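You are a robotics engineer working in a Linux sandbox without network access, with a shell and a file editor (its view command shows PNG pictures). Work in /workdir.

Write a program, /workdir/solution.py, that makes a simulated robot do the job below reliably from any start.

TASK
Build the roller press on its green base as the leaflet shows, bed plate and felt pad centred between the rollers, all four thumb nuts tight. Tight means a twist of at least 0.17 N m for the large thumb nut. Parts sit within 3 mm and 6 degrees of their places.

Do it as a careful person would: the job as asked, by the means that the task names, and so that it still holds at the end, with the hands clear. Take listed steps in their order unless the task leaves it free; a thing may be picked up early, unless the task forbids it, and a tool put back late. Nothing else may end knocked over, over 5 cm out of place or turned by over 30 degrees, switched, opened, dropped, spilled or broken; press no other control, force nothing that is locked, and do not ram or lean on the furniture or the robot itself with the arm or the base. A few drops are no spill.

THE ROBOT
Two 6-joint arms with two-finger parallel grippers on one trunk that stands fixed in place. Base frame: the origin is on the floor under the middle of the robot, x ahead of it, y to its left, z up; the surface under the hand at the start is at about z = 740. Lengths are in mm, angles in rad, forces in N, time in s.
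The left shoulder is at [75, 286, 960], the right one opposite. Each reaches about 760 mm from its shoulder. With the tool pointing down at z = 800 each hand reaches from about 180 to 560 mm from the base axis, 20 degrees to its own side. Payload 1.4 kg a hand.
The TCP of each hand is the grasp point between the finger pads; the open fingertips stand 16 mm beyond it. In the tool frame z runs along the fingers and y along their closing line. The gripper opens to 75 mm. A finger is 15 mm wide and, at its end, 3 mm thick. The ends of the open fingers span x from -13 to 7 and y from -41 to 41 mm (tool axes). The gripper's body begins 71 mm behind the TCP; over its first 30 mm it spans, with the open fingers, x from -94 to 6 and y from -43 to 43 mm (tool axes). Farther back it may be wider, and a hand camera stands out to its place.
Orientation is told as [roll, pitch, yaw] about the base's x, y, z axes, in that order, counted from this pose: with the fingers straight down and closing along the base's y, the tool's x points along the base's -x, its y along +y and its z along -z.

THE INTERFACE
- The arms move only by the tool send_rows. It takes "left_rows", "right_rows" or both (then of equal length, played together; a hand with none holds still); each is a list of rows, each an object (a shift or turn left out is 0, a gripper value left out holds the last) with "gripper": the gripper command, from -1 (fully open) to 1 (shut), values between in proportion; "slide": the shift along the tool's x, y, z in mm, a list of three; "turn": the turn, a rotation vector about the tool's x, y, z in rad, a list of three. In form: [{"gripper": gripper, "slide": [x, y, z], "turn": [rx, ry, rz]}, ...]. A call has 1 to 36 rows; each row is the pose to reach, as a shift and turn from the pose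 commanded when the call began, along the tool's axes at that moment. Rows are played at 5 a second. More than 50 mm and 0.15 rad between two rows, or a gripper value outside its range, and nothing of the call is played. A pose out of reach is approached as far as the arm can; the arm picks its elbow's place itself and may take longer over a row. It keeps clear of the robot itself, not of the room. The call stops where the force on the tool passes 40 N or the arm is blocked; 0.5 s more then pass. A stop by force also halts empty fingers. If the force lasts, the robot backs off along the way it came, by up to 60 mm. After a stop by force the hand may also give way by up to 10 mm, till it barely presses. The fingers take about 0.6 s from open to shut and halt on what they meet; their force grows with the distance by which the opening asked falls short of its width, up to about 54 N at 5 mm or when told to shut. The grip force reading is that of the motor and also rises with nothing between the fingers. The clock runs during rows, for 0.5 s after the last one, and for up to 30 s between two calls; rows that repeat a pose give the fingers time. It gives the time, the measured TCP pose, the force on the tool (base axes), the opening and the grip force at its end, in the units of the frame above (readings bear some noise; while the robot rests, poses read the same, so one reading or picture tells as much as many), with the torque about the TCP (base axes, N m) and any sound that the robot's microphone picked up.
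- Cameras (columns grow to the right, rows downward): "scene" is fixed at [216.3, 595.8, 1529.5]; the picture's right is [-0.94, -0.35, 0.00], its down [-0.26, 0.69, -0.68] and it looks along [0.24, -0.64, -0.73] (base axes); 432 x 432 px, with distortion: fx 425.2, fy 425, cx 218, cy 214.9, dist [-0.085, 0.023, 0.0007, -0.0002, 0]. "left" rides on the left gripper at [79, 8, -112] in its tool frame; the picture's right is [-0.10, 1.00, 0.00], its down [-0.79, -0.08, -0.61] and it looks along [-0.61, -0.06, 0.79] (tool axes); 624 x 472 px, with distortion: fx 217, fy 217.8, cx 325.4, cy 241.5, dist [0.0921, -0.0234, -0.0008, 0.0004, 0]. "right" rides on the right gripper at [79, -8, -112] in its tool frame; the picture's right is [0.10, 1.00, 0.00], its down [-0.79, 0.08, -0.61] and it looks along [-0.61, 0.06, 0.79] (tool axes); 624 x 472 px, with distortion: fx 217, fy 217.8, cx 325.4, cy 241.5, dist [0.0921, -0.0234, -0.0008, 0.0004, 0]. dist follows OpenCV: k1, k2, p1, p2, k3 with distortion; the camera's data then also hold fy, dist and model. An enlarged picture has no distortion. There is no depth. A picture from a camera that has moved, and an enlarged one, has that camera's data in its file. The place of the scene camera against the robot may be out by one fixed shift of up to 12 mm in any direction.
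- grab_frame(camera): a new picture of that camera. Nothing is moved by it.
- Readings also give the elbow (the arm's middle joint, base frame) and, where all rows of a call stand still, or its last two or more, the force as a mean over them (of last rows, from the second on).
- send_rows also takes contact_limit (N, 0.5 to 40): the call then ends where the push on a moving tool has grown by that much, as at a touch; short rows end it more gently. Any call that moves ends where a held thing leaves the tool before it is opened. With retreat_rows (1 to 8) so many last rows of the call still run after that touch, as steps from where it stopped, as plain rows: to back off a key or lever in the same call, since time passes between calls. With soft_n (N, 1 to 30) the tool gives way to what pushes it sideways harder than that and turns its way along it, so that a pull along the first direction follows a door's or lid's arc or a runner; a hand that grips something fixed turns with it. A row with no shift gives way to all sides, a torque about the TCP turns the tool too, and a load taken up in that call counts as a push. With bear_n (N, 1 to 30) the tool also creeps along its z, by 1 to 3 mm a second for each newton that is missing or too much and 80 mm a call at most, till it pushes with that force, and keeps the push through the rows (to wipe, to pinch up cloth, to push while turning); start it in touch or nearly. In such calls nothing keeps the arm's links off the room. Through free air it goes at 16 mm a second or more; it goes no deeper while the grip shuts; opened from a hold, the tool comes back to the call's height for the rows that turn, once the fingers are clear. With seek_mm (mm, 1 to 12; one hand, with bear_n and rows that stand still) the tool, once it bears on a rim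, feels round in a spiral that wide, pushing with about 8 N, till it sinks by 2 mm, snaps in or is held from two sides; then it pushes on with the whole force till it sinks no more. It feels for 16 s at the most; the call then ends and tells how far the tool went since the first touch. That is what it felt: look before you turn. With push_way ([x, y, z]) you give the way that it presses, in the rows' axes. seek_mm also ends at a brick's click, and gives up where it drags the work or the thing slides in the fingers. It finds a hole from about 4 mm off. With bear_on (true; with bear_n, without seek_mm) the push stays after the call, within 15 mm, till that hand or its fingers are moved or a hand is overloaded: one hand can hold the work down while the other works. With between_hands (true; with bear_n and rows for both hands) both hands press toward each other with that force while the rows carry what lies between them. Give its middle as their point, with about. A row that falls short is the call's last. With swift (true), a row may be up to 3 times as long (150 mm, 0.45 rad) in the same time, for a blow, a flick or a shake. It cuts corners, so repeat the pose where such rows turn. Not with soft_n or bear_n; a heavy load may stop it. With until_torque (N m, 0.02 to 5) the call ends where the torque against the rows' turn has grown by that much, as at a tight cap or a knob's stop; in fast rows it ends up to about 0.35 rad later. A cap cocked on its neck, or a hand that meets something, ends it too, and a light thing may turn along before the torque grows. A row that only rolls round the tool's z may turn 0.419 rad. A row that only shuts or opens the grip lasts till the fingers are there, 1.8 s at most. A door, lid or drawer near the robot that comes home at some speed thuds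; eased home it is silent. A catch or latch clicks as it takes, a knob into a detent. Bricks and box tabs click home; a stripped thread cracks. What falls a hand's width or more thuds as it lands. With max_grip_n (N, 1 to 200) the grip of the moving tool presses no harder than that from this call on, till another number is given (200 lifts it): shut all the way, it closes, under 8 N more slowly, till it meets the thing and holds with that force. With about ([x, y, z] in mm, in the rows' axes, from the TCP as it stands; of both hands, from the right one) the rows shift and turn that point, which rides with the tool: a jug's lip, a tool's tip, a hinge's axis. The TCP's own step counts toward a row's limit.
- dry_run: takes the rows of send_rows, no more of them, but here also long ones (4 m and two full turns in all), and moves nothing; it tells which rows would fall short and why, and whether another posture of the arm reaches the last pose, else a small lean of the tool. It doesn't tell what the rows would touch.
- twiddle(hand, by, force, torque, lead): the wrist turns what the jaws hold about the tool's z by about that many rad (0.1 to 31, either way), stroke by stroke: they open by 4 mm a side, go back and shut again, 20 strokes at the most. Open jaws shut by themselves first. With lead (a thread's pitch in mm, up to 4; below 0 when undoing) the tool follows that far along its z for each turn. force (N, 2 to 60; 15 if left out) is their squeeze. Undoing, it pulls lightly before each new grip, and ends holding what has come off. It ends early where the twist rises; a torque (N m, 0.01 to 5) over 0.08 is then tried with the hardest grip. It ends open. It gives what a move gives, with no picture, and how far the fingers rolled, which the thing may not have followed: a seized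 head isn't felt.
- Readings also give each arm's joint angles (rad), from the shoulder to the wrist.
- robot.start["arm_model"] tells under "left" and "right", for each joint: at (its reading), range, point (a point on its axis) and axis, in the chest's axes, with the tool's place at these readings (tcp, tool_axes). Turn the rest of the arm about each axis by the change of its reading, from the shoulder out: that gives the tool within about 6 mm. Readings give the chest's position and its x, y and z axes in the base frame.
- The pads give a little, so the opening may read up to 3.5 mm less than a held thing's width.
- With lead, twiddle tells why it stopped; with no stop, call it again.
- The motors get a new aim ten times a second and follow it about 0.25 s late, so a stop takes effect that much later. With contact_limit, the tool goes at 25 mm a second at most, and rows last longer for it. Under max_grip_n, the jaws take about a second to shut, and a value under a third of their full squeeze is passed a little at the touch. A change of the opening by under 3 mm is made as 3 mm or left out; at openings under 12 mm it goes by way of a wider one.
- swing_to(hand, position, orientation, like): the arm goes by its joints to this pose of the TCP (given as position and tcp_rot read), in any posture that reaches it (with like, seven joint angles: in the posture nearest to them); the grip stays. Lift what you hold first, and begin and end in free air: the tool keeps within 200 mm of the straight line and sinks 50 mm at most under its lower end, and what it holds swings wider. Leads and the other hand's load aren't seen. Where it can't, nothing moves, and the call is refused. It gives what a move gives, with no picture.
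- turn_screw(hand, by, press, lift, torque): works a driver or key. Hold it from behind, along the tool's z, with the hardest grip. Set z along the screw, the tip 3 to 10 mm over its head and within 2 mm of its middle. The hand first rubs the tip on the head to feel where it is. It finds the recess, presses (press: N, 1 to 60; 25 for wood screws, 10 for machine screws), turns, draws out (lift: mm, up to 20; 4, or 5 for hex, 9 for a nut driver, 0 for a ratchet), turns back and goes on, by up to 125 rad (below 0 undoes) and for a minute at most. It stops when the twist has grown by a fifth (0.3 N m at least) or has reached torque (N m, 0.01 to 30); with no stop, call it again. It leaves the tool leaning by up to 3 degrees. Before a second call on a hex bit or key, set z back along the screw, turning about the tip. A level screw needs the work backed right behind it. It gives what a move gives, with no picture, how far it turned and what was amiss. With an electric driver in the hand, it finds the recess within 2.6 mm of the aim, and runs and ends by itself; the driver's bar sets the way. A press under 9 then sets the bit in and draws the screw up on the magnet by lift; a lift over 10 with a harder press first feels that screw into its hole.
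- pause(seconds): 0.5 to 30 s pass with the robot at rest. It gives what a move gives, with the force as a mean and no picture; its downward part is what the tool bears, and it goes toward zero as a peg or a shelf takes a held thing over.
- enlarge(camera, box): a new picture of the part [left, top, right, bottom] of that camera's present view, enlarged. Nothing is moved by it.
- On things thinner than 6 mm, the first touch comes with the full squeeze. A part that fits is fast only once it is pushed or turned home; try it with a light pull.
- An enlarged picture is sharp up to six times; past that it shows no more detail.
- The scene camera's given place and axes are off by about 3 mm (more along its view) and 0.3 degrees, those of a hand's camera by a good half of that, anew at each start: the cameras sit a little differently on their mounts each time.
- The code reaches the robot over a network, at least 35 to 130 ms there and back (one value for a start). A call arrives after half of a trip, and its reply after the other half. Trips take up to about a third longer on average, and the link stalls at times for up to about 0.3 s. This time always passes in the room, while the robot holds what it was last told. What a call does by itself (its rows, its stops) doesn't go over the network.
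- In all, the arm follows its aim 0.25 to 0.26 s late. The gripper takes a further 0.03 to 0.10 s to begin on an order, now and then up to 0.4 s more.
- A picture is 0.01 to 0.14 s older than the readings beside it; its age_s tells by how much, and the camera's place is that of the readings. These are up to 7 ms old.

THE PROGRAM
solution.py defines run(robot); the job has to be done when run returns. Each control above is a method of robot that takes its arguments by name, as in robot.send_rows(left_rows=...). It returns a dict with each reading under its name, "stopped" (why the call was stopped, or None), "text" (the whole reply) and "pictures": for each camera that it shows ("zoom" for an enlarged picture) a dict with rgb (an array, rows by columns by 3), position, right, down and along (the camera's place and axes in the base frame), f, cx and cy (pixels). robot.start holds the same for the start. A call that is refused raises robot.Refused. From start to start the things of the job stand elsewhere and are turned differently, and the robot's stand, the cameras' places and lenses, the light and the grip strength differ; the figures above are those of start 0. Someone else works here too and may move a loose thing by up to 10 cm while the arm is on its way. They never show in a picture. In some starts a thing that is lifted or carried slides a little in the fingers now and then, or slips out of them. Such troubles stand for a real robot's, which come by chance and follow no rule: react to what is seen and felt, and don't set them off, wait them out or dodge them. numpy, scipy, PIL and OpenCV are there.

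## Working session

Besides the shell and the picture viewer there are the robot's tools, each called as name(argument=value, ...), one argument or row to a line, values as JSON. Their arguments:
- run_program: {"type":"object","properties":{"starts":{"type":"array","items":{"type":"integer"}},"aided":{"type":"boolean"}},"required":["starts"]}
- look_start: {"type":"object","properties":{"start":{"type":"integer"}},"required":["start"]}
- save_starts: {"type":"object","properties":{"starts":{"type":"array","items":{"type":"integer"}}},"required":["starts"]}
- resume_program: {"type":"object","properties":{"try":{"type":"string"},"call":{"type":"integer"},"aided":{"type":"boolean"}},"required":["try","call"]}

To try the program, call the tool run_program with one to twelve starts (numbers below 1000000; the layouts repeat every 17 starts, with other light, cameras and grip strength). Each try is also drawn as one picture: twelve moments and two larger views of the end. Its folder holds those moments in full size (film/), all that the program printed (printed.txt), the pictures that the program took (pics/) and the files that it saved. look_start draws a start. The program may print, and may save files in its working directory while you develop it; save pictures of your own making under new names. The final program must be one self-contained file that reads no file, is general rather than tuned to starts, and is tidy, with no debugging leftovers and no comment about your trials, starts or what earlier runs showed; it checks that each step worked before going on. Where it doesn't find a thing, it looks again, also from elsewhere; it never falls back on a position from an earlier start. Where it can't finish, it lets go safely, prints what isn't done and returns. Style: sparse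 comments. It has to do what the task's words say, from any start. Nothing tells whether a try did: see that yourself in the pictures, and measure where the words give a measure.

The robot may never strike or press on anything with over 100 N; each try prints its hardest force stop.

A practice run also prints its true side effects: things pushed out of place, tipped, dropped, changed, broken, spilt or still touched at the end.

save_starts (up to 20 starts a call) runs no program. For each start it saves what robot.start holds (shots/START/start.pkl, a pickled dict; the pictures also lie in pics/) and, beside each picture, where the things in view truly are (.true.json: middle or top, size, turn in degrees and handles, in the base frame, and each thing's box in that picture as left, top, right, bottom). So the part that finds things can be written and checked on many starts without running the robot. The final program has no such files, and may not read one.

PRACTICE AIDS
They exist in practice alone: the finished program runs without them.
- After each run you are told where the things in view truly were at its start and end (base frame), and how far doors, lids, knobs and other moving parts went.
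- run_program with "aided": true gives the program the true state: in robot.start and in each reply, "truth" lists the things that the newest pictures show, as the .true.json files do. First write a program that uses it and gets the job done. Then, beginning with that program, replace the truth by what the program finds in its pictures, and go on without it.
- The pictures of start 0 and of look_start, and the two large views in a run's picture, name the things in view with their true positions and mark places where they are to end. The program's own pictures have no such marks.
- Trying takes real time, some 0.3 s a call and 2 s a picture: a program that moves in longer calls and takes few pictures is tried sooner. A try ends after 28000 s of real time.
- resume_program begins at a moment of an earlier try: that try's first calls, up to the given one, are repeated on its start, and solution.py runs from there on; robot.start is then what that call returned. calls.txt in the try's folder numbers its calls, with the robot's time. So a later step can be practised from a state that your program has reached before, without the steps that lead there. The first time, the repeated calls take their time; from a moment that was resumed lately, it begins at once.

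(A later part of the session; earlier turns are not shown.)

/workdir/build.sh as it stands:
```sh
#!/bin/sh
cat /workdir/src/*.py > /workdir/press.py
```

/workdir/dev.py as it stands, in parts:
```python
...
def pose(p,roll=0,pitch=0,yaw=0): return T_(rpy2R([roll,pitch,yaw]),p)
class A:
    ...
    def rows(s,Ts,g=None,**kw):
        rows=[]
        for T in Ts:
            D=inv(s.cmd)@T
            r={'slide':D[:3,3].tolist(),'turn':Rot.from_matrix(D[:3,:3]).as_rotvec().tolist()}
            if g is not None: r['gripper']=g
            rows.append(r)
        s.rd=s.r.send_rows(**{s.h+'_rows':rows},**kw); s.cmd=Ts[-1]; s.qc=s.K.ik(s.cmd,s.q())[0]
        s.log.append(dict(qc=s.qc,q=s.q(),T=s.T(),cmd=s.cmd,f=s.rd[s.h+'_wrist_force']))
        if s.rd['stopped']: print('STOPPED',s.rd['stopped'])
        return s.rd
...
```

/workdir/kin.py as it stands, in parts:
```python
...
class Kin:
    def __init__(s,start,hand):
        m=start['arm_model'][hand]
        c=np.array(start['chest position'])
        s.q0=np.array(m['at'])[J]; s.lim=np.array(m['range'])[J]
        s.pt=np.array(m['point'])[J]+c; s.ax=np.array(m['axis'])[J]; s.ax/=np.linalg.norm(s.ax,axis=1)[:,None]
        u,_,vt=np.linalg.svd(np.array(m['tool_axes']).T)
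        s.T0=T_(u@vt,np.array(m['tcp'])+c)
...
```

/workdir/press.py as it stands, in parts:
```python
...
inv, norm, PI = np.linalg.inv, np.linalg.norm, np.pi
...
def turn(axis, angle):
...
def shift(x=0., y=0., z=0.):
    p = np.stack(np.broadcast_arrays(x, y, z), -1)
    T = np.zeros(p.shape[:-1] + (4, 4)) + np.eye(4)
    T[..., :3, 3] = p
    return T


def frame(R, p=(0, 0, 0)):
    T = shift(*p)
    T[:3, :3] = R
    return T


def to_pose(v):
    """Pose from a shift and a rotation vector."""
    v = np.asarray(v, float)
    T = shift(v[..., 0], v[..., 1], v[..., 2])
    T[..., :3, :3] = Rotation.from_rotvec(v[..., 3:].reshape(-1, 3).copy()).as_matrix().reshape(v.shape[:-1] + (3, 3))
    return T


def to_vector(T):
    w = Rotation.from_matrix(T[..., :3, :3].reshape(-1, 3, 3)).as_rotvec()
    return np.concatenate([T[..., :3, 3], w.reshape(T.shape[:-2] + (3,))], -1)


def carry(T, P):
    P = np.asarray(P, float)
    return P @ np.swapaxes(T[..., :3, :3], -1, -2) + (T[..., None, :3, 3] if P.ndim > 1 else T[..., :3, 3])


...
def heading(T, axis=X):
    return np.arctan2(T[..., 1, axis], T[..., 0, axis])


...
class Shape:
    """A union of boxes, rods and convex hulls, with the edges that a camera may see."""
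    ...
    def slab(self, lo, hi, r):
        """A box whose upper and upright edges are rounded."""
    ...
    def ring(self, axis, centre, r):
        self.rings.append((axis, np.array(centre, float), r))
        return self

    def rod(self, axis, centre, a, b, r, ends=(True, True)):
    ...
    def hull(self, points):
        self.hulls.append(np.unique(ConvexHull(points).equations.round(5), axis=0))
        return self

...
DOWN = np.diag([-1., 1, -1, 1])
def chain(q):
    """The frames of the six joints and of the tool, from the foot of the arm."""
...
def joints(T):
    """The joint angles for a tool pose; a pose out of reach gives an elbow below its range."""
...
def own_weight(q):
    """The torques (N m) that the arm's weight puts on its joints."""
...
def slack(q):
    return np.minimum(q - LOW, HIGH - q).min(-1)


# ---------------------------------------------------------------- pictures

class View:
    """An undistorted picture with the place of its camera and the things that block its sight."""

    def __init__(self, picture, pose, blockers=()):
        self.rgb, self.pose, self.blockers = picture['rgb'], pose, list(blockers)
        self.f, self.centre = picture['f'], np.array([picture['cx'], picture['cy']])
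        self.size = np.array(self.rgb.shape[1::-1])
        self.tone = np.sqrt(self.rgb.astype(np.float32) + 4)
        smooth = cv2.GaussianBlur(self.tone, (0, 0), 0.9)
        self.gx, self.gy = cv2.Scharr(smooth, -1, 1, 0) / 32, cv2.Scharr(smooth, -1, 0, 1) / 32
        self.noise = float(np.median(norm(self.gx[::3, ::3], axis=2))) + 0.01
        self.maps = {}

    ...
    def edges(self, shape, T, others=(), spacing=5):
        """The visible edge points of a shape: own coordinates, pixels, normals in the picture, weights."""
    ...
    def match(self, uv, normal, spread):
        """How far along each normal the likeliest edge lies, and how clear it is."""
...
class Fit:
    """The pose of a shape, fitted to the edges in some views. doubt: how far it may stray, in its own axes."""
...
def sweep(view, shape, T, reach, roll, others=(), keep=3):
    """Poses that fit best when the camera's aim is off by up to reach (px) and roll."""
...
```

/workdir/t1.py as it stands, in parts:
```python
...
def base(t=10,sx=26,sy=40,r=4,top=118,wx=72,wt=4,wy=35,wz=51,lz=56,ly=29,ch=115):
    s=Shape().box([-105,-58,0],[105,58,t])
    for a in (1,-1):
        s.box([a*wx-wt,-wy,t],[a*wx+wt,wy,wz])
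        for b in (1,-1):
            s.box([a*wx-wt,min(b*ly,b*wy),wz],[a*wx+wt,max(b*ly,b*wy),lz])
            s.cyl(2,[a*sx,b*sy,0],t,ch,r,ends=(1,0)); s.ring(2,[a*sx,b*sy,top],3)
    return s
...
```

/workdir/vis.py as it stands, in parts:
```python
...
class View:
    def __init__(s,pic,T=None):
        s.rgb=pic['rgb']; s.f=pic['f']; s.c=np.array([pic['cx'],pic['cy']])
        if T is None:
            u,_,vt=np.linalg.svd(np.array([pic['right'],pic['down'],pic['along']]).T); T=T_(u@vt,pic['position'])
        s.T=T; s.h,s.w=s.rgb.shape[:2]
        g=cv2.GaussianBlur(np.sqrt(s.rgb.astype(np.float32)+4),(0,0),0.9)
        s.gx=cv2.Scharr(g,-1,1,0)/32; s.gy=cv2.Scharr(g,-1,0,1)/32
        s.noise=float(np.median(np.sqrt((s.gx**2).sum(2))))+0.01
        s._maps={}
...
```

```bash
cd /workdir/src; cat > d_models.py <<'E'
# ---------------------------------------------------------------- the press and the hand

BOARD = 749.
PLATE_TOP, STUD_TOP = 14., 118.4
STUDS = [(x, y) for y in (42, -42) for x in (26, -26)]


def base_shape():
    shape = Shape().slab([-105, -58, 0], [105, 58, PLATE_TOP], 2.8)
    for x in (72, -72):
        shape.box([x - 4.8, -34.6, PLATE_TOP], [x + 4.8, 34.6, 54.25])
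        for y in (29.3, -34.6):
            shape.box([x - 4.8, y, 54.25], [x + 4.8, y + 5.3, 60.15])
    for x, y in STUDS:
        shape.rod(Z, [x, y, 0], PLATE_TOP, STUD_TOP - 1, 3.85, (True, False)).ring(Z, [x, y, STUD_TOP], 2.9)
    return shape


BASE = base_shape()
FINGER = ((16, -9, 6, 3), (-20, -32, 7, 9), (-50, -65, 7, 18), (-71, -94, 7, 26))


def hand_shape(width):
    shape = Shape().box([-94, -50, -101], [8, 50, -71]).rod(Z, [-44, 0, 0], -170, -101, 30)
    for side in (1, -1):
        for pair in zip(FINGER, FINGER[1:]):
            shape.hull([(x, side * (width / 2 + y), z) for z, a, b, t in pair for x in (a, b) for y in (0, t)])
    return shape


HAND_CORNERS = np.array([(x, y, z) for y in (-45, 45) for x, z in ((0, 16), (-94, -60), (100, -100), (-80, -170))])


E
cat > e_arm.py <<'E'
# ---------------------------------------------------------------- the arms

# Faults of an arm: joint offsets, sag, play, the camera's seat and the foot's seat.
FAULTS = np.array([[0] * 6, [0, .6e-3, .8e-3, 4e-3, 10e-3, 0], [-3e-3, -1.2e-3, -.5e-3, -.5e-3, -1.5e-3, -1.1e-3],
                   [0] * 6, [0] * 6])
FAULT_DOUBT = np.array([[.06] * 6, [1e-5, 1e-3, 1e-3, 3e-3, 5e-3, 1e-5], [1e-3] * 6,
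                        [2, 2, 2, .005, .005, .005], [2, 2, 4, .01, .01, .002]])


def picture_pose(picture):
    u, _, v = np.linalg.svd(np.array([picture[k] for k in ('right', 'down', 'along')]).T)
    return frame(u @ v, picture['position'])


class Arm:
    def __init__(self, robot, name):
        self.robot, self.name, self.side = robot, name, 1 if name == 'left' else -1
        points = np.array(robot.start['arm_model'][name]['point']) + robot.start['chest position']
        self.foot = shift(points[0, X], points[0, Y], points[1, Z])
        self.faults, self.way, self.aim, self.log = FAULTS.copy(), np.zeros(6), None, []
        self.note(robot.start)
        self.lens = robot.start['pictures'][name]
        self.mount = inv(self.read_pose()) @ picture_pose(self.lens)
        self.aim = self.q

    def get(self, key):
        return self.reply[f'{self.name}_{key}']

    def read_pose(self):
        return frame(Rotation.from_euler('xyz', self.get('tcp_rot')).as_matrix(), self.get('position')) @ DOWN

    def note(self, reply):
        self.reply = reply
        self.q, self.width = joints(inv(self.foot) @ self.read_pose()), self.get('gripper_width')
        if self.aim is not None:
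            self.way = np.tanh((self.aim - self.q) / 0.003)
            self.log.append(dict(q=self.q, aim=self.aim, f=reply.get(self.name + '_mean force', self.get('wrist_force')), t=self.get('torque'), clock=reply['clock'], w=self.width, g=self.get('gripper_force')))

    def tool(self, q=None, way=None, faults=None):
        """Where the tool truly is at these readings."""
        q, way = (self.q, self.way) if q is None else (q, 0 if way is None else way)
        f = self.faults if faults is None else faults
        true = q + f[..., 0, :] + f[..., 1, :] * own_weight(q) + f[..., 2, :] * way
        return self.foot @ to_pose(f[..., 4, :]) @ chain(true)[6]

    def camera(self, q=None, way=None, faults=None):
        f = self.faults if faults is None else faults
        return self.tool(q, way, f) @ to_pose(f[..., 3, :]) @ self.mount

    def solve(self, T):
        """The readings at which the tool truly has this pose."""
        q = joints(inv(self.foot @ to_pose(self.faults[4])) @ T)
        stretched = q[..., 2] < 0.26
        q = q - self.faults[0] - self.faults[1] * own_weight(q)
        q[..., 2] = np.where(stretched, 0, q[..., 2])
        return q

    def play(self, aims, grip=None, **options):
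        for i in range(0, len(aims), 36):
            rows = [{'slide': v[:3].tolist(), 'turn': v[3:].tolist()}
                    for v in to_vector(inv(chain(self.aim)[6]) @ chain(np.array(aims[i:i + 36]))[6])]
            if grip is not None:
                rows[0]['gripper'] = float(np.clip(1 - grip / 37.5, -1, 1))
            reply = self.robot.send_rows(**{self.name + '_rows': rows}, **options)
            self.aim = np.array(aims[i + len(rows) - 1])
            self.note(reply)
            if reply['stopped']:
                print('STOPPED', reply['stopped'])

    def swing(self, q):
        T = self.foot @ chain(q)[6]
        reply = self.robot.swing_to(hand=self.name, position=T[:3, 3].tolist(),
                                    orientation=Rotation.from_matrix((T @ DOWN)[:3, :3]).as_euler('xyz').tolist())
        self.aim = q
        self.note(reply)

    def glide(self, path, step=40, hold=2, **options):
        """Follows a path of joint aims, starting and ending gently."""
        path = np.vstack([self.aim, path])
        fine = np.vstack([np.linspace(a, b, 9)[:-1] for a, b in zip(path, path[1:])] + [path[-1]])
        T = chain(fine)[6]
        d = to_vector(inv(T[:-1]) @ T[1:])
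        run = np.r_[0, np.cumsum(np.maximum(norm(d[:, :3], axis=1) / step, norm(d[:, 3:], axis=1) / 0.135) + 1e-9)]
        n = int(np.ceil(run[-1] + 1.2))
        pace = np.minimum(1, np.minimum(0.5 + 0.5 * np.arange(n), 0.3 + 0.4 * np.arange(n)[::-1]))
        while pace.sum() < run[-1]:
            pace = np.insert(pace, n // 2, 1)
        at = np.cumsum(pace) / pace.sum() * run[-1]
        self.play(list(np.array([np.interp(at, run, c) for c in fine.T]).T) + [path[-1]] * hold, **options)

    def look(self, points=None, margin=8, most=6):
        """A picture that holds these points."""
        size = np.array(self.lens['rgb'].shape[1::-1])
        middle, half = size / 2, size / 2
        if points is not None:
            C = carry(inv(self.camera()), points)
            xy = C[:, :2] / np.maximum(C[:, 2:], 10)
            r2 = np.minimum((xy * xy).sum(1, keepdims=True), 3)
            bent = xy * (1 + self.lens['dist'][0] * r2 + self.lens['dist'][1] * r2 * r2)
            uv = np.clip(bent * self.lens['f'] + [self.lens['cx'], self.lens['cy']], 0, size)
            half = size / 2 * np.clip(((np.ptp(uv, axis=0) + 2 * margin) / size).max(), 1 / most, 1)
            middle = np.clip((uv.min(0) + uv.max(0)) / 2, half, size - half)
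        box = np.r_[middle - half, middle + half].round().astype(int).tolist()
        picture = self.robot.enlarge(camera=self.name, box=box)['pictures']['zoom']
        self.q = joints(inv(self.foot) @ picture_pose(picture) @ inv(self.mount))
        return View(picture, self.camera(), [(hand_shape(self.width), self.tool(), 1.5)])


def calibrate(arms, base, sights):
    """Fits the arms' faults and the base's place to the sights of the base. Gives the base's pose."""
    def misses(z):
        place = base @ shift(10 * z[:, 0], 10 * z[:, 1], 0) @ turn(Z, 0.05 * z[:, 2])
        out = [z]
        for k, arm in enumerate(arms):
            mine = [s[1:] for s in sights if s[0] is arm]
            if mine:
                q, way, seen, weight = (np.array(c) for c in zip(*mine))
                faults = FAULTS + FAULT_DOUBT * z[:, None, 3 + 30 * k:33 + 30 * k].reshape(-1, 1, 5, 6)
                e = to_vector(inv(arm.camera(q, way, faults) @ seen) @ place[:, None])
                out.append((weight @ e[..., None]).reshape(len(z), -1))
        return np.hstack(out), place[0]

    z = np.concatenate([np.zeros(3)] + [((arm.faults - FAULTS) / FAULT_DOUBT).ravel() for arm in arms])
    for k in range(7):
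        r, place = misses(np.vstack([z, z + 1e-4 * np.eye(len(z))]))
        J, trust = (r[1:] - r[0]).T / 1e-4, np.ones(r.shape[1])
        if k > 2:
            trust[len(z):] = np.repeat(1 / (1 + (r[0, len(z):].reshape(-1, 6) ** 2).sum(1) / 40), 6)
        z = z - np.linalg.solve(J.T @ (J * trust[:, None]), J.T @ (trust * r[0]))
    for k, arm in enumerate(arms):
        arm.faults = FAULTS + FAULT_DOUBT * z[3 + 30 * k:33 + 30 * k].reshape(5, 6)
    return place, norm(r[0, len(z):].reshape(-1, 6), axis=1)


def sight(arm, view, fit):
    spread = inv(fit.info + 1e-4 * np.eye(6)) + np.diag(np.square([.25, .25, .25, .0012, .0012, .0012]))
    return arm, arm.q, arm.way, inv(view.pose) @ fit.pose, np.linalg.cholesky(inv(spread)).T


def calibration_poses(arm, base, count):
    """Postures that show the base and tell most about the arm's faults, in the order of a short tour."""
    rng, n = np.random.default_rng(0), 6000
    spot = turn(Y, rng.uniform(-.35, .35, n)) @ turn(X, rng.uniform(.5, .62, n))
    eye = (turn(Z, rng.uniform(-PI, PI, n)) @ turn(Y, rng.uniform(.15, .95, n)) @ shift(0, 0, rng.uniform(230, 340, n))
           @ turn(X, PI) @ turn(Z, rng.uniform(-PI, PI, n)))
    T = shift(*carry(base, [0, 0, 50])) @ eye @ inv(spot) @ inv(arm.mount)
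    q, corners = arm.solve(T), carry(T, HAND_CORNERS)
    q = q[(slack(q) > 0.15) & (corners[..., Z].min(1) > BOARD + 170) & (corners[..., X].min(1) > 170)
          & (arm.side * corners[..., Y].min(1) > -130) & (T[:, 2, 2] < -0.5)][:300]
    nudged = FAULTS + FAULT_DOUBT * np.vstack([np.zeros(30), 1e-3 * np.eye(30)]).reshape(-1, 1, 5, 6)
    C = arm.camera(q, 0, nudged)
    J = np.moveaxis(to_vector(inv(base) @ C[1:] @ inv(C[0]) @ base) / 1e-3 / [.4, .4, .4, .002, .002, .002], 0, -1)
    info, tour = np.eye(30), [arm.q]
    for _ in range(count):
        gain = np.linalg.slogdet(np.eye(6) + J @ inv(info) @ np.swapaxes(J, 1, 2))[1]
        best = (gain - 0.6 * np.abs(q - tour[-1]).max(1)).argmax()
        info = info + J[best].T @ J[best]
        tour.append(q[best])
    return tour[1:]


BASE_CORNERS = np.array([(x, y, 0) for x in (-105, 105) for y in (-58, 58)] + [(x, y, STUD_TOP) for x, y in STUDS])


E
cd ..; ./build.sh; cat > devl.py <<'E'
import sys,time,pickle
sys.path.insert(0,'/workdir')
from press import *
import press
np.set_printoptions(precision=3,suppress=True,linewidth=200)
def draw(v,items,others=(),scale=1.5):
    im=cv2.resize(v.rgb[...,::-1],None,fx=scale,fy=scale,interpolation=cv2.INTER_CUBIC)
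    for sh,T in items:
        P,uv,n,L=v.edges(sh,T,others,4)
        if len(P)==0: continue
        d,w=v.match(uv,n,1.5)
        for (x,y),dd,ww in zip((uv+.5)*scale-.5,d,w): cv2.circle(im,(int(x*16),int(y*16)),12,(0,255,0) if abs(dd)<1 and ww>.2 else (255,0,255),-1,cv2.LINE_AA,4)
    return im
def pack(v): return dict(rgb=v.rgb,f=v.f,cx=v.centre[0],cy=v.centre[1],pose=v.pose,blockers=v.blockers)
def unpack(d): return View(d,d['pose'],d['blockers'])
def tpose(t): return shift(*t['centre'])@turn(Z,np.radians(t['yaw']))
def down(p,yaw=0,pitch=0,roll=0): return shift(*p)@turn(Z,yaw)@turn(Y,-pitch)@turn(X,roll)@DOWN
def park(a): return a.solve(down([250,430*a.side,1010],0.5*a.side))
def safe(a,q,zmin=905):
    path=np.linspace(a.aim,q,12); ok=carry(a.tool(path),HAND_CORNERS)[...,Z].min(1)
    if ok.min()>min(zmin,ok[0]-1,ok[-1]-1): return [q]
    m=(a.aim+q)/2; m[1]-=.25; return [m,q]
def calib(robot,n=8):
    arms=[Arm(robot,h) for h in ('left','right')]
    t=[t for t in robot.start['truth'] if 'base' in t['name']][0]; B=tpose(t)@shift(0,0,-59)
    for a in arms: a.swing(park(a))
    sights=[]; views=[]
    for a in arms:
        for k,q in enumerate(calibration_poses(a,B,n)):
            a.glide(safe(a,q),hold=3); wide=k<2
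            v=a.look(carry(B,BASE_CORNERS),margin=40 if wide else 12); t0=time.process_time()
            c=sweep(v,BASE,B,(0.22 if k==0 else 0.15 if k<3 else 0.05)*v.f,.2 if wide else .04)
            f=max((Fit([v],BASE,U) for U in c),key=lambda f:f.score)
            views.append((pack(v),f.pose,a.name,a.q,a.way))
            if f.score>.45: sights.append(sight(a,v,f)); B,r=calibrate(arms,B,sights)
            print(a.name,k,'%.2f'%f.score,to_vector(inv(B)@f.pose),'%.1fs'%(time.process_time()-t0))
        a.glide(safe(a,park(a)))
    print('res',r.round(1)); print(B[:3,3],heading(B))
    for a in arms: print(a.faults*np.array([1,1000,1000,1,1])[:,None])
    return arms,B,sights,views
E
cat > solution.py <<'E'
import sys; sys.path.insert(0,'/workdir')
from devl import *
def run(robot):
    arms,B,sights,views=calib(robot,10)
    pickle.dump((views,[a.log for a in arms],[a.faults for a in arms],B),open('data.pkl','wb'))
    print('clock',arms[1].reply['clock'])
E
python3 - <<'E'
from devl import *
class R: start=pickle.load(open('shots/7/start.pkl','rb'))
for h in ('left','right'):
    a=Arm(R,h); t=time.time(); print(np.array(calibration_poses(a,shift(505,190,749)@turn(Z,-PI/2),8)),time.time()-t, park(a))
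E
```

```text
[[ 0.024  0.534  1.205  1.106  0.185 -0.503]
 [-0.695 -0.281  2.354  0.351 -0.302  1.334]
 [ 0.188  0.172  1.681  1.294  0.668  1.767]
 [-0.774  0.628  1.266  1.182 -1.015 -0.663]
 [ 0.427  0.171  1.958  0.572  0.616 -1.653]
 [-0.146 -0.384  2.468  0.218 -0.119 -1.431]
 [ 0.106  0.837  0.822  1.286  0.741 -0.048]
 [-0.669  0.744  0.882  1.309 -0.381  1.228]] 0.04051017761230469 [ 0.584  0.009  1.69   1.436 -0.     0.084]
[[ 0.795  0.661  1.31   0.266 -0.241 -0.064]
 [ 1.078  0.685  1.095  0.987  0.264 -1.838]
 [ 0.611  0.375  1.745  0.2   -0.697 -1.591]
 [ 0.638  0.848  0.717  1.142 -0.058  1.058]
 [ 0.785  0.322  1.745  0.322  0.19   1.698]
 [ 1.038  0.931  0.601  0.888  0.494 -0.386]
 [ 0.6    0.854  0.677  1.322 -0.748 -1.314]
 [ 1.227  0.63   1.428  0.282  0.562 -1.314]] 0.027710437774658203 [-0.584  0.009  1.69   1.436  0.    -0.084]
```

```bash
cd /workdir; sed -i 's/down(\[250,430\*a.side,1010\],0.5\*a.side)/down([270,440*a.side,1010],0.5*a.side,0.3)/' devl.py
```

```text
(no output)
```

run_program(
  starts=[7,0,6,13],
  aided=true,
)

```text
start 7: the program ran to its end; ended at 85 s after 44 calls; force stops 0; side effects: none; picture: runs/010_start7/film.png
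truly, at the start (base frame, mm): green press base middle [505.0, 190.0, 808.0], turned -90.0 degrees; black saddle middle [283.0, 369.0, 756.0], turned -88.0 degrees; brass saddle middle [318.0, 482.0, 759.0], turned -17.0 degrees; red bar middle [332.0, 32.0, 754.0], turned -12.0 degrees; black saddle middle [455.0, 577.0, 765.0], turned 41.0 degrees; brass saddle middle [397.0, 480.0, 759.0], turned -90.0 degrees; red bar middle [397.0, 10.0, 754.0], turned -90.0 degrees; drive roller middle [520.0, 376.0, 773.0], turned -90.0 degrees; press bed plate middle [570.0, -75.0, 761.0], turned -90.0 degrees; hard felt pad middle [478.0, -50.0, 759.0], turned -90.0 degrees; plain steel roller middle [520.0, 469.0, 773.0], turned -90.0 degrees; white spacer middle [485.0, -192.0, 761.0], turned 70.0 degrees; white spacer middle [501.0, -138.0, 761.0], turned 142.0 degrees; white spacer middle [353.0, -118.0, 761.0], turned 158.0 degrees; white spacer middle [379.0, -167.0, 761.0], turned 43.0 degrees; large thumb nut middle [355.0, 277.0, 756.0], turned -90.0 degrees
truly, at the end (base frame, mm): green press base middle [505.0, 190.0, 808.0], turned -90.0 degrees; black saddle middle [283.0, 369.0, 756.0], turned -88.0 degrees; brass saddle middle [318.0, 482.0, 759.0], turned -17.0 degrees; red bar middle [332.0, 32.0, 754.0], turned -12.0 degrees; black saddle middle [455.0, 577.0, 765.0], turned 41.0 degrees; brass saddle middle [397.0, 480.0, 759.0], turned -90.0 degrees; red bar middle [397.0, 10.0, 754.0], turned -90.0 degrees; drive roller middle [520.0, 376.0, 773.0], turned -90.0 degrees; press bed plate middle [570.0, -75.0, 761.0], turned -90.0 degrees; hard felt pad middle [478.0, -50.0, 759.0], turned -90.0 degrees; plain steel roller middle [520.0, 469.0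, 773.0], turned -90.0 degrees; white spacer middle [485.0, -192.0, 761.0], turned 70.0 degrees; white spacer middle [501.0, -138.0, 761.0], turned 142.0 degrees; white spacer middle [353.0, -118.0, 761.0], turned 158.0 degrees; white spacer middle [379.0, -167.0, 761.0], turned 43.0 degrees; large thumb nut middle [355.0, 277.0, 756.0], turned -90.0 degrees
left 0 0.84 [-5.217 -8.724 -8.546 -0.031  0.015  0.003] 0.3s
left 1 0.83 [ 3.911 -0.669 -1.884 -0.001 -0.01  -0.005] 0.2s
left 2 0.72 [ 1.148  0.081 -0.538  0.001  0.004  0.   ] 0.2s
left 3 0.82 [-1.297  0.746 -0.069  0.001  0.002  0.001] 0.2s
left 4 0.84 [-0.322 -0.384 -0.648 -0.001  0.003  0.001] 0.2s
left 5 0.87 [ 1.091  0.025 -0.43  -0.001 -0.003 -0.002] 0.2s
left 6 0.74 [ 0.572 -2.064 -0.98  -0.001 -0.001 -0.   ] 0.2s
left 7 0.79 [-0.066 -0.485  0.417 -0.002 -0.001  0.   ] 0.2s
left 8 0.77 [ 0.071 -0.362  0.324 -0.001 -0.001  0.   ] 0.2s
left 9 0.79 [ 0.004 -0.239  0.187 -0.001 -0.     0.   ] 0.2s
right 0 0.81 [ 10.111  -6.856 -18.583  -0.026  -0.035  -0.013] 0.2s
right 1 0.72 [ 8.058  3.263  6.834 -0.002 -0.003 -0.011] 0.2s
right 2 0.89 [-2.75  -0.45   1.701  0.002  0.01   0.003] 0.2s
right 3 0.86 [ 0.562 -1.255 -0.523  0.     0.003 -0.001] 0.2s
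right 4 0.85 [ 0.504  0.128  0.187  0.001 -0.002 -0.001] 0.2s
right 5 0.77 [ 1.91   0.852  0.546  0.003 -0.002 -0.003] 0.2s
right 6 0.88 [-0.299 -0.939  1.561  0.005 -0.003  0.   ] 0.2s
right 7 0.88 [-0.38  -0.396  0.92   0.004 -0.002  0.001] 0.2s
right 8 0.78 [-1.472  0.246  0.319  0.     0.003  0.002] 0.2s
right 9 0.80 [-0.469  0.162 -0.715 -0.001 -0.    -0.001] 0.2s
res [1.1 1.8 1.3 1.7 2.5 1.1 1.2 1.  1.2 1.  3.1 1.6 3.7 3.3 2.5 2.7 3.5 3.4 1.5 2.4]
[509.72 192.28 749.  ] -1.562501076010881
[[ 0.007 -0.006  0.004 -0.023  0.009 -0.01 ]
 [ 0.     0.83   0.651  5.509  8.85   0.   ]
 [-3.567 -1.034 -0.932 -0.957 -2.343 -0.996]
 [ 1.053 -1.636 -2.162  0.005 -0.004  0.   ]
 [ 0.02   1.145  0.287  0.001 -0.009  0.   ]]
[[-0.003 -0.016  0.003 -0.042 -0.027  0.005]
 [ 0.     1.925  0.805  4.637 14.672  0.   ]
 [-3.48  -0.921 -0.316  0.214 -1.246 -0.469]
 [-2.512  1.116 -2.17   0.002  0.001 -0.   ]
 [-0.025 -1.164  0.492 -0.003 -0.009 -0.   ]]
clock 84.8

start 0: the program ran to its end; ended at 91 s after 44 calls; force stops 0; side effects: none; picture: runs/010_start0/film.png
truly, at the start (base frame, mm): green press base middle [555.0, -10.0, 808.0], turned -90.0 degrees; black saddle middle [328.0, 44.0, 747.0], turned 87.0 degrees; brass saddle middle [395.0, 280.0, 759.0], turned -90.0 degrees; red bar middle [395.0, -190.0, 754.0], turned -90.0 degrees; black saddle middle [334.0, 269.0, 762.0], turned 20.0 degrees; brass saddle middle [426.0, 285.0, 759.0], turned -90.0 degrees; red bar middle [465.0, -168.0, 754.0], turned 89.0 degrees; drive roller middle [570.0, 176.0, 773.0], turned -90.0 degrees; press bed plate middle [620.0, -275.0, 761.0], turned -90.0 degrees; hard felt pad middle [528.0, -250.0, 759.0], turned -90.0 degrees; plain steel roller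 middle [570.0, 269.0, 773.0], turned -90.0 degrees; white spacer middle [499.0, -386.0, 761.0], turned 40.0 degrees; white spacer middle [441.0, -418.0, 752.0], turned -41.0 degrees; white spacer middle [467.0, -379.0, 761.0], turned 165.0 degrees; white spacer middle [681.0, -317.0, 752.0], turned -172.0 degrees; large thumb nut middle [404.0, 88.0, 756.0], turned 170.0 degrees
truly, at the end (base frame, mm): green press base middle [555.0, -10.0, 808.0], turned -90.0 degrees; black saddle middle [328.0, 44.0, 747.0], turned 87.0 degrees; brass saddle middle [395.0, 280.0, 759.0], turned -90.0 degrees; red bar middle [395.0, -190.0, 754.0], turned -90.0 degrees; black saddle middle [334.0, 269.0, 762.0], turned 20.0 degrees; brass saddle middle [426.0, 285.0, 759.0], turned -90.0 degrees; red bar middle [465.0, -168.0, 754.0], turned 89.0 degrees; drive roller middle [570.0, 176.0, 773.0], turned -90.0 degrees; press bed plate middle [620.0, -275.0, 761.0], turned -90.0 degrees; hard felt pad middle [528.0, -250.0, 759.0], turned -90.0 degrees; plain steel roller middle [570.0, 269.0, 773.0], turned -90.0 degrees; white spacer middle [499.0, -386.0, 761.0], turned 40.0 degrees; white spacer middle [441.0, -418.0, 752.0], turned -41.0 degrees; white spacer middle [467.0, -379.0, 761.0], turned 165.0 degrees; white spacer middle [681.0, -317.0, 752.0], turned -172.0 degrees; large thumb nut middle [404.0, 88.0, 756.0], turned 170.0 degrees
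left 0 0.82 [ 5.278  0.045  2.794 -0.    -0.023  0.002] 0.2s
left 1 0.79 [ 7.635  3.228  5.312  0.009 -0.006 -0.007] 0.2s
left 2 0.82 [-1.588 -1.412  0.166 -0.001 -0.001 -0.001] 0.2s
left 3 0.83 [-1.571 -0.301 -0.497 -0.001  0.006  0.005] 0.2s
left 4 0.81 [ 0.559  0.5   -0.011 -0.001 -0.    -0.   ] 0.2s
left 5 0.81 [-0.083  0.318  0.411  0.001 -0.001  0.002] 0.2s
left 6 0.86 [-0.224  0.283 -0.713  0.002  0.001  0.   ] 0.2s
left 7 0.77 [ 0.041  0.999 -0.179  0.    -0.001  0.001] 0.2s
left 8 0.79 [-0.075  0.431 -0.139 -0.    -0.     0.001] 0.2s
left 9 0.78 [-0.074  0.272 -0.093 -0.    -0.     0.   ] 0.2s
right 0 0.86 [ 1.81  -4.751 -8.101 -0.023  0.01   0.02 ] 0.2s
right 1 0.85 [ 8.546  0.279  4.584 -0.002  0.008 -0.009] 0.2s
right 2 0.82 [-0.875  2.858  2.958  0.004  0.003  0.   ] 0.2s
right 3 0.86 [ 1.217 -0.583  0.137  0.001 -0.002 -0.002] 0.2s
right 4 0.85 [ 1.533  0.947 -0.63  -0.001 -0.001  0.   ] 0.2s
right 5 0.76 [ 0.217 -0.598 -0.31  -0.004  0.003 -0.001] 0.2s
right 6 0.80 [ 1.144  0.409  0.178  0.004 -0.003 -0.001] 0.2s
right 7 0.81 [ 0.32  -0.091 -0.043  0.002 -0.001 -0.   ] 0.2s
right 8 0.81 [ 0.646 -0.859 -0.631 -0.004 -0.003  0.001] 0.2s
right 9 0.82 [ 0.283 -0.132 -0.279 -0.002 -0.001  0.   ] 0.2s
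res [1.1 1.1 1.5 1.8 1.3 0.9 1.4 0.8 0.7 0.7 3.4 1.3 1.6 1.8 2.1 3.  1.7 1.5 1.2 1.4]
[553.931  -2.361 749.   ] -1.5580299377327333
[[ 0.015  0.004 -0.003  0.024 -0.001  0.021]
 [ 0.     0.489  0.569  5.833  8.145 -0.   ]
 [-3.595 -0.076  0.163 -0.579 -2.489 -0.958]
 [-0.977 -1.12   1.994  0.002 -0.001  0.   ]
 [ 0.078 -0.285 -2.09   0.002 -0.013  0.   ]]
[[ 0.026  0.013 -0.003 -0.014  0.031  0.02 ]
 [ 0.     0.656  0.497  4.826 15.542 -0.   ]
 [-4.17  -1.244 -0.424 -0.917 -2.344 -1.248]
 [-1.682 -1.599 -1.554 -0.     0.001  0.001]
 [-0.083  0.279  1.523  0.001 -0.018  0.   ]]
clock 90.8

start 6: the program ran to its end; ended at 95 s after 44 calls; force stops 0; side effects: none; picture: runs/010_start6/film.png
truly, at the start (base frame, mm): green press base middle [455.0, 140.0, 808.0], turned -90.0 degrees; black saddle middle [217.0, 198.0, 747.0], turned 92.0 degrees; brass saddle middle [295.0, 430.0, 759.0], turned -90.0 degrees; red bar middle [302.0, -67.0, 754.0], turned -104.0 degrees; black saddle middle [347.0, 320.0, 765.0], turned -90.0 degrees; brass saddle middle [358.0, 467.0, 759.0], turned 127.0 degrees; red bar middle [590.0, -6.0, 745.0], turned -69.0 degrees; drive roller middle [470.0, 326.0, 773.0], turned -90.0 degrees; press bed plate middle [520.0, -125.0, 761.0], turned -90.0 degrees; hard felt pad middle [428.0, -100.0, 759.0], turned -90.0 degrees; plain steel roller middle [470.0, 419.0, 773.0], turned -90.0 degrees; white spacer middle [272.0, -280.0, 747.0], turned -174.0 degrees; white spacer middle [378.0, -188.0, 761.0], turned -152.0 degrees; white spacer middle [316.0, -207.0, 761.0], turned 6.0 degrees; white spacer middle [341.0, -112.0, 761.0], turned -124.0 degrees; large thumb nut middle [305.0, 227.0, 756.0],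 turned -90.0 degrees
truly, at the end (base frame, mm): green press base middle [455.0, 140.0, 808.0], turned -90.0 degrees; black saddle middle [217.0, 198.0, 747.0], turned 92.0 degrees; brass saddle middle [295.0, 430.0, 759.0], turned -90.0 degrees; red bar middle [302.0, -67.0, 754.0], turned -104.0 degrees; black saddle middle [347.0, 320.0, 765.0], turned -90.0 degrees; brass saddle middle [358.0, 467.0, 759.0], turned 127.0 degrees; red bar middle [590.0, -6.0, 745.0], turned -69.0 degrees; drive roller middle [470.0, 326.0, 773.0], turned -90.0 degrees; press bed plate middle [520.0, -125.0, 761.0], turned -90.0 degrees; hard felt pad middle [428.0, -100.0, 759.0], turned -90.0 degrees; plain steel roller middle [470.0, 419.0, 773.0], turned -90.0 degrees; white spacer middle [272.0, -280.0, 747.0], turned -174.0 degrees; white spacer middle [378.0, -188.0, 761.0], turned -152.0 degrees; white spacer middle [316.0, -207.0, 761.0], turned 6.0 degrees; white spacer middle [341.0, -112.0, 761.0], turned -124.0 degrees; large thumb nut middle [305.0, 227.0, 756.0], turned -90.0 degrees
left 0 0.83 [-4.807 23.096 -3.086  0.081  0.032 -0.05 ] 0.2s
left 1 0.72 [ 1.909  4.76   6.876  0.    -0.01   0.012] 0.2s
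left 2 0.85 [-1.583  1.522  0.668 -0.002 -0.002  0.003] 0.2s
left 3 0.84 [-2.007 -2.365  0.01  -0.003  0.004  0.002] 0.2s
left 4 0.87 [-3.044  0.37   1.657  0.     0.004  0.004] 0.2s
left 5 0.77 [-0.853  1.102  1.317  0.    -0.001  0.003] 0.2s
left 6 0.80 [-0.829  0.939  1.     0.001  0.004 -0.001] 0.2s
left 7 0.85 [ 1.307  0.459 -0.431 -0.003 -0.006  0.   ] 0.2s
left 8 0.86 [ 0.29   0.55  -0.215 -0.002 -0.003  0.   ] 0.2s
left 9 0.73 [-0.382  0.514  1.269  0.002 -0.002  0.005] 0.2s
right 0 0.85 [-22.361  21.443   9.418   0.046   0.042  -0.007] 0.2s
right 1 0.90 [ 2.231  3.261  5.071  0.004  0.003 -0.006] 0.2s
right 2 0.87 [ 0.358 -0.924  1.259  0.003 -0.002 -0.001] 0.2s
right 3 0.90 [ 1.468  7.653  2.777  0.005  0.006 -0.002] 0.2s
right 4 0.85 [ 3.31  -3.579 -1.753 -0.003  0.002 -0.001] 0.2s
right 5 0.86 [ 1.65  -2.421 -0.908 -0.001  0.002 -0.001] 0.2s
right 6 0.88 [-0.215 -6.081 -3.417 -0.012 -0.005  0.006] 0.2s
right 7 0.87 [ 0.096 12.131  1.625  0.008  0.002  0.002] 0.2s
right 8 0.87 [ 2.467  8.253 -0.061  0.    -0.    -0.002] 0.2s
right 9 0.79 [ 3.45  -4.754 -4.401  0.003 -0.007 -0.002] 0.2s
res [ 3.3  2.1  2.1  2.3  4.1  1.1  3.5  2.4  2.6  3.   2.6  9.1  7.1 15.4 12.1  3.8  4.6 18.7 19.  15.8]
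[436.295 140.075 749.   ] -1.5736483023328454
[[ 0.014  0.001 -0.003  0.078  0.047 -0.032]
 [ 0.     0.963  0.544  5.415 18.266 -0.   ]
 [-3.754 -1.256 -0.865 -1.439 -1.07  -0.374]
 [ 0.583 -1.655  0.337  0.003  0.003  0.   ]
 [-0.061  2.091 -5.483  0.01  -0.016  0.   ]]
[[ 0.    -0.002 -0.019  0.086 -0.019  0.   ]
 [ 0.     1.717  0.548  8.406 -1.992  0.   ]
 [-3.536  0.007  1.828 -0.76  -4.263 -1.84 ]
 [-1.613 -0.882 -2.036  0.002  0.     0.   ]
 [ 0.09  -1.932 -8.42   0.002 -0.019  0.   ]]
clock 94.6

start 13: the program ran to its end; ended at 91 s after 44 calls; force stops 0; side effects: none; picture: runs/010_start13/film.png
truly, at the start (base frame, mm): green press base middle [492.0, 133.0, 808.0], turned 111.0 degrees; black saddle middle [270.0, 325.0, 747.0], turned 82.0 degrees; brass saddle middle [305.0, 478.0, 759.0], turned 115.0 degrees; red bar middle [351.0, -3.0, 754.0], turned 142.0 degrees; black saddle middle [397.0, 320.0, 765.0], turned -90.0 degrees; brass saddle middle [413.0, 489.0, 759.0], turned 176.0 degrees; red bar middle [647.0, -38.0, 745.0], turned -96.0 degrees; drive roller middle [520.0, 326.0, 773.0], turned -90.0 degrees; press bed plate middle [570.0, -125.0, 761.0], turned -90.0 degrees; hard felt pad middle [478.0, -100.0, 759.0], turned -90.0 degrees; plain steel roller middle [520.0, 419.0, 773.0], turned -90.0 degrees; white spacer middle [322.0, -121.0, 761.0], turned 165.0 degrees; white spacer middle [388.0, -271.0, 752.0], turned 32.0 degrees; white spacer middle [637.0, -171.0, 752.0], turned 109.0 degrees; white spacer middle [449.0, -251.0, 761.0], turned 9.0 degrees; large thumb nut middle [355.0, 227.0, 756.0], turned -90.0 degrees
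truly, at the end (base frame, mm): green press base middle [492.0, 133.0, 808.0], turned 111.0 degrees; black saddle middle [270.0, 325.0, 747.0], turned 82.0 degrees; brass saddle middle [305.0, 478.0, 759.0], turned 115.0 degrees; red bar middle [351.0, -3.0, 754.0], turned 142.0 degrees; black saddle middle [397.0, 320.0, 765.0], turned -90.0 degrees; brass saddle middle [413.0, 489.0, 759.0], turned 176.0 degrees; red bar middle [647.0, -38.0, 745.0], turned -96.0 degrees; drive roller middle [520.0, 326.0, 773.0], turned -90.0 degrees; press bed plate middle [570.0, -125.0, 761.0], turned -90.0 degrees; hard felt pad middle [478.0, -100.0, 759.0], turned -90.0 degrees; plain steel roller middle [520.0, 419.0, 773.0], turned -90.0 degrees; white spacer middle [322.0, -121.0, 761.0], turned 165.0 degrees; white spacer middle [388.0, -271.0, 752.0], turned 32.0 degrees; white spacer middle [637.0, -171.0, 752.0], turned 109.0 degrees; white spacer middle [449.0, -251.0, 761.0], turned 9.0 degrees; large thumb nut middle [355.0, 227.0, 756.0], turned -90.0 degrees
left 0 0.83 [-6.161 -9.544 -1.894 -0.029  0.008 -0.014] 0.3s
left 1 0.81 [-5.578  0.892  0.633  0.003  0.003 -0.001] 0.2s
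left 2 0.83 [ 0.116  4.789 -0.873 -0.001 -0.008 -0.007] 0.2s
left 3 0.79 [ 0.534 -1.014 -1.895  0.005 -0.004  0.003] 0.2s
left 4 0.87 [ 2.047  0.772 -1.854 -0.001 -0.002  0.003] 0.2s
left 5 0.82 [ 0.419 -0.628  0.237 -0.002  0.001  0.001] 0.2s
left 6 0.81 [ 0.262 -0.362 -0.005 -0.     0.     0.001] 0.2s
left 7 0.90 [ 0.619 -0.365  0.562 -0.    -0.001  0.002] 0.2s
left 8 0.90 [ 0.148 -0.428  0.274 -0.001  0.    -0.001] 0.2s
left 9 0.90 [ 0.117 -0.458  0.309 -0.001  0.    -0.   ] 0.2s
right 0 0.81 [-5.605 -3.954 -3.342  0.014 -0.004 -0.013] 0.2s
right 1 0.74 [ 0.733  0.946  2.192 -0.005 -0.005 -0.008] 0.2s
right 2 0.80 [ 1.756  0.184  0.847 -0.001  0.003 -0.   ] 0.2s
right 3 0.84 [-1.539 -0.487 -1.202 -0.004 -0.001 -0.002] 0.2s
right 4 0.82 [-0.054 -0.227 -0.467  0.001 -0.     0.   ] 0.2s
right 5 0.85 [-0.752 -0.498  0.16  -0.002 -0.    -0.001] 0.2s
right 6 0.85 [-0.262 -0.048  0.193 -0.001 -0.001 -0.   ] 0.2s
right 7 0.84 [ 0.768 -0.713 -0.176 -0.002 -0.001  0.001] 0.2s
right 8 0.81 [-0.313  0.001  0.52  -0.    -0.001 -0.001] 0.2s
right 9 0.81 [-0.225  0.03   0.146  0.    -0.001 -0.   ] 0.2s
res [1.8 0.7 1.5 1.6 1.5 0.3 0.3 0.9 0.5 1.  1.8 1.7 1.2 1.6 1.3 1.3 1.3 1.5 0.8 0.8]
[486.491 138.576 749.   ] 1.9519927792656122
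[[ 0.02   0.005  0.003  0.03   0.017 -0.014]
 [ 0.     0.628  0.316  5.143  9.491 -0.   ]
 [-3.133 -1.34  -1.004 -0.298 -0.994 -0.856]
 [ 2.593 -0.555 -3.113 -0.002  0.002  0.   ]
 [ 0.057  1.002 -0.878  0.007 -0.012  0.   ]]
[[ 0.011  0.011 -0.004  0.001 -0.008 -0.001]
 [ 0.     0.499  0.479  5.448 12.19   0.   ]
 [-2.889 -0.84  -0.154 -0.425 -1.075 -1.271]
 [ 2.012  2.179 -1.843  0.003 -0.005 -0.001]
 [-0.057 -1.002 -0.512 -0.001 -0.017  0.   ]]
clock 91.0
```

```bash
cd /workdir; cat > c1.py <<'E'
from devl import *
from scipy.optimize import least_squares
import sys
def load(s):
    views,logs,faults,B=pickle.load(open(f'runs/010_start{s}/data.pkl','rb')); out=[]
    for d,T,h,q,way in views:
        v=unpack(d); f=Fit([v],BASE,T,spreads=(1.5,1.2))
        sp=inv(f.info+1e-4*np.eye(6))+np.diag(np.square([.25,.25,.25,.0012,.0012,.0012]))
        out.append((h,q,way,inv(v.pose)@f.pose,np.linalg.cholesky(inv(sp)).T))
    return out,B
if __name__=='__main__':
  for s in (7,0,6,13):
    obs,B=load(s)
    class R: start=pickle.load(open(f'shots/{s}/start.pkl','rb'))
    for h in ('left','right'):
        a=Arm(R,h); q,way,seen,W=(np.array(c) for c in zip(*[o[1:] for o in obs if o[0]==h]))
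        D=FAULT_DOUBT.copy(); D[4]=[50,50,50,.1,.1,.1]; D[0,0]=1e-6
        def res(z):
            f=FAULTS+D*z.reshape(5,6); e=to_vector(inv(a.camera(q,way,f)@seen)@B)
            return np.r_[(W@e[...,None]).ravel(),z]
        z=least_squares(res,np.zeros(30),method='lm').x; f=FAULTS+D*z.reshape(5,6)
        print(s,h,norm(res(z)[:-30].reshape(-1,6),axis=1).round(1)); print('   ',f[0],f[1]*1e3,f[2]*1e3,'\n   ',f[3],f[4])
E
python3 c1.py
```

```text
7 left [1.2 1.7 1.3 1.7 2.3 1.1 1.2 1.  1.1 0.9]
    [-0.    -0.005  0.004 -0.023  0.009 -0.01 ] [0.    0.83  0.724 5.612 9.6   0.   ] [-3.595 -1.082 -0.949 -0.917 -2.376 -0.955] 
    [ 1.04  -1.631 -2.104  0.005 -0.003  0.   ] [ 0.011  1.115  0.324  0.001 -0.009  0.007]
7 right [3.1 1.7 3.5 3.3 2.5 2.8 3.4 3.3 1.6 2.5]
    [-0.    -0.015  0.003 -0.043 -0.027  0.005] [ 0.     1.922  0.876  4.902 15.429  0.   ] [-3.588 -0.949 -0.347  0.309 -1.246 -0.396] 
    [-2.55   1.116 -2.055  0.002  0.001 -0.   ] [ 0.048 -1.465  0.655 -0.003 -0.01  -0.002]
0 left [1.1 1.2 1.5 1.8 1.2 0.9 1.3 0.8 0.7 0.7]
    [-0.     0.004 -0.002  0.024 -0.001  0.02 ] [ 0.     0.519  0.557  5.828  8.7   -0.   ] [-3.645 -0.001  0.168 -0.658 -2.53  -0.956] 
    [-1.017 -1.1    1.898  0.002 -0.001  0.   ] [ 0.247 -0.346 -2.364  0.002 -0.014  0.015]
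0 right [3.  1.3 1.6 1.8 2.  2.9 1.9 1.7 1.2 1.4]
    [ 0.     0.015 -0.004 -0.014  0.031  0.021] [ 0.     0.604  0.527  4.978 16.636 -0.   ] [-4.299 -1.222 -0.456 -0.92  -2.502 -1.18 ] 
    [-1.674 -1.623 -1.504 -0.     0.001  0.001] [-0.132  0.122  1.612  0.002 -0.02   0.026]
6 left [3.1 2.2 2.2 2.5 3.6 1.5 3.5 2.4 2.6 2.8]
    [-0.     0.002 -0.005  0.082  0.047 -0.033] [ 0.     0.957  0.32   5.365 19.214 -0.   ] [-3.865 -0.975 -0.662 -1.691 -1.18  -0.334] 
    [ 0.576 -1.627  0.309  0.003  0.003  0.   ] [-0.018  2.573 -6.512  0.01  -0.017  0.014]
6 right [ 6.8 10.2  9.6 11.8 13.2  7.1  7.4 11.9 12.1 15. ]
    [-0.    -0.013 -0.022  0.098 -0.018  0.005] [  0.      1.667  -0.865   9.703 -25.146   0.   ] [-4.453  1.423  1.109 -1.354 -6.216 -1.086] 
    [-2.107 -1.995 -5.223  0.001  0.001  0.001] [  1.513  -0.814 -14.964  -0.006  -0.015   0.004]
13 left [1.8 0.6 1.5 1.5 1.5 0.4 0.3 0.9 0.5 1. ]
    [-0.     0.006  0.003  0.03   0.017 -0.014] [ 0.     0.617  0.309  5.164 10.1   -0.   ] [-3.195 -1.334 -1.053 -0.354 -1.022 -0.836] 
    [ 2.579 -0.549 -3.148 -0.002  0.002  0.   ] [ 0.079  1.05  -1.012  0.007 -0.013  0.02 ]
13 right [1.9 1.6 1.2 1.6 1.4 1.4 1.3 1.5 0.7 0.8]
    [-0.     0.013 -0.005  0.001 -0.008 -0.001] [ 0.     0.473  0.487  5.606 13.326  0.   ] [-2.901 -0.838 -0.166 -0.375 -1.083 -1.352] 
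    [ 2.012  2.183 -1.733  0.003 -0.005 -0.001] [-0.095 -1.139 -0.423 -0.    -0.018  0.011]
```

```bash
cd /workdir; cat > c2.py <<'E'
from c1 import *
def model(a,q,way,x):
    g=own_weight(q); t=q+x[0]+x[1]*g+x[2]*way+x[5]*(q-q.mean(0))+x[6]*np.tanh(g/np.array([1,.3,.3,.05,.05,.02]))+x[8]*np.sin(q)+x[9]*np.cos(q)
    F=chain(t); return a.foot@to_pose(x[4])@F[5]@to_pose(x[7])@LINKS[5]@to_pose(x[3])@a.mount
for s,h in ((6,'right'),(6,'left'),(7,'right'),(0,'right')):
    obs,B=load(s)
    class R: start=pickle.load(open(f'shots/{s}/start.pkl','rb'))
    a=Arm(R,h); q,way,seen,W=(np.array(c) for c in zip(*[o[1:] for o in obs if o[0]==h]))
    for name,k,sig in (('none',5,0),('sag',1,[0,.005,.005,.05,.05,.3]),('play',2,.02),('scale',5,.03),('gravplay',6,.02),('flange',7,[3,3,3,.05,.05,.05]),('cam',3,[5,5,5,.05,.05,.05]),('sin',[8,9],.02)):
        D=np.zeros((10,6)); D[:5]=FAULT_DOUBT; D[4]=[20,20,20,.05,.05,.05]; D[0,0]=0; D[k]=sig; M=np.zeros((10,6)); M[:5]=FAULTS; I=np.flatnonzero(D)
        def par(z): x=M.copy(); x.flat[I]+=z*D.flat[I]; return x
        def res(z): return np.r_[(W@to_vector(inv(model(a,q,way,par(z))@seen)@B)[...,None]).ravel(),z]
        z=least_squares(res,np.zeros(len(I)),method='lm').x; r=res(z)
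        print(s,h,name,'cost %.0f'%(r@r),par(z)[k].ravel())
E
python3 c2.py
```

```text
6 right none cost 1279 [0. 0. 0. 0. 0. 0.]
6 right sag cost 1156 [ 0.     0.002 -0.01   0.015 -0.059  0.009]
6 right play cost 1237 [-0.005  0.002  0.001 -0.001 -0.007 -0.001]
6 right scale cost 882 [-0.027 -0.021 -0.025 -0.015 -0.013  0.005]
6 right gravplay cost 1277 [ 0.    -0.001 -0.002  0.022  0.     0.001]
6 right flange cost 1272 [-1.595 -1.288 -3.819  0.001  0.001  0.002]
6 right cam cost 1271 [-2.173 -1.768 -5.635  0.001  0.001  0.007]
6 right sin cost 600 [-0.034 -0.032 -0.08   0.    -0.001  0.006 -0.007  0.013  0.006  0.006 -0.007 -0.008]
6 left none cost 85 [0. 0. 0. 0. 0. 0.]
6 left sag cost 79 [ 0.     0.001 -0.     0.007  0.025  0.001]
6 left play cost 82 [-0.004 -0.001 -0.001 -0.002 -0.001 -0.   ]
6 left scale cost 68 [ 0.002  0.001 -0.004  0.002 -0.006 -0.   ]
6 left gravplay cost 45 [0.    0.001 0.001 0.002 0.003 0.001]
6 left flange cost 84 [ 0.084 -0.78   0.31   0.003  0.003 -0.013]
6 left cam cost 84 [ 0.562 -2.     0.334  0.003  0.003 -0.008]
6 left sin cost 32 [ 0.001 -0.002  0.017 -0.003 -0.011 -0.001  0.002  0.004  0.001  0.001 -0.009  0.001]
7 right none cost 90 [0. 0. 0. 0. 0. 0.]
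7 right sag cost 84 [0.    0.002 0.001 0.006 0.02  0.019]
7 right play cost 88 [-0.004 -0.001 -0.     0.    -0.001 -0.   ]
7 right scale cost 77 [ 0.004  0.013  0.002 -0.002 -0.003 -0.001]
7 right gravplay cost 84 [ 0.    -0.002  0.    -0.004  0.002  0.001]
7 right flange cost 88 [-1.882  0.983 -1.515  0.002  0.001  0.002]
7 right cam cost 87 [-2.607  1.093 -2.257  0.002  0.001 -0.001]
7 right sin cost 61 [-0.011  0.008  0.018 -0.012 -0.004 -0.001 -0.011 -0.02   0.004 -0.01   0.009 -0.002]
0 right none cost 47 [0. 0. 0. 0. 0. 0.]
0 right sag cost 44 [ 0.     0.001  0.     0.006  0.02  -0.002]
0 right play cost 43 [-0.005 -0.001 -0.001 -0.001 -0.003 -0.001]
0 right scale cost 37 [ 0.003  0.013  0.004  0.004 -0.001 -0.   ]
0 right gravplay cost 27 [ 0.     0.002 -0.    -0.002  0.003  0.001]
0 right flange cost 46 [-1.238 -1.093 -1.112  0.     0.001  0.009]
0 right cam cost 45 [-1.702 -1.161 -1.658 -0.     0.001  0.012]
0 right sin cost 29 [ 0.006  0.007 -0.007  0.007 -0.002 -0.     0.002 -0.009 -0.006  0.004  0.005 -0.001]
```

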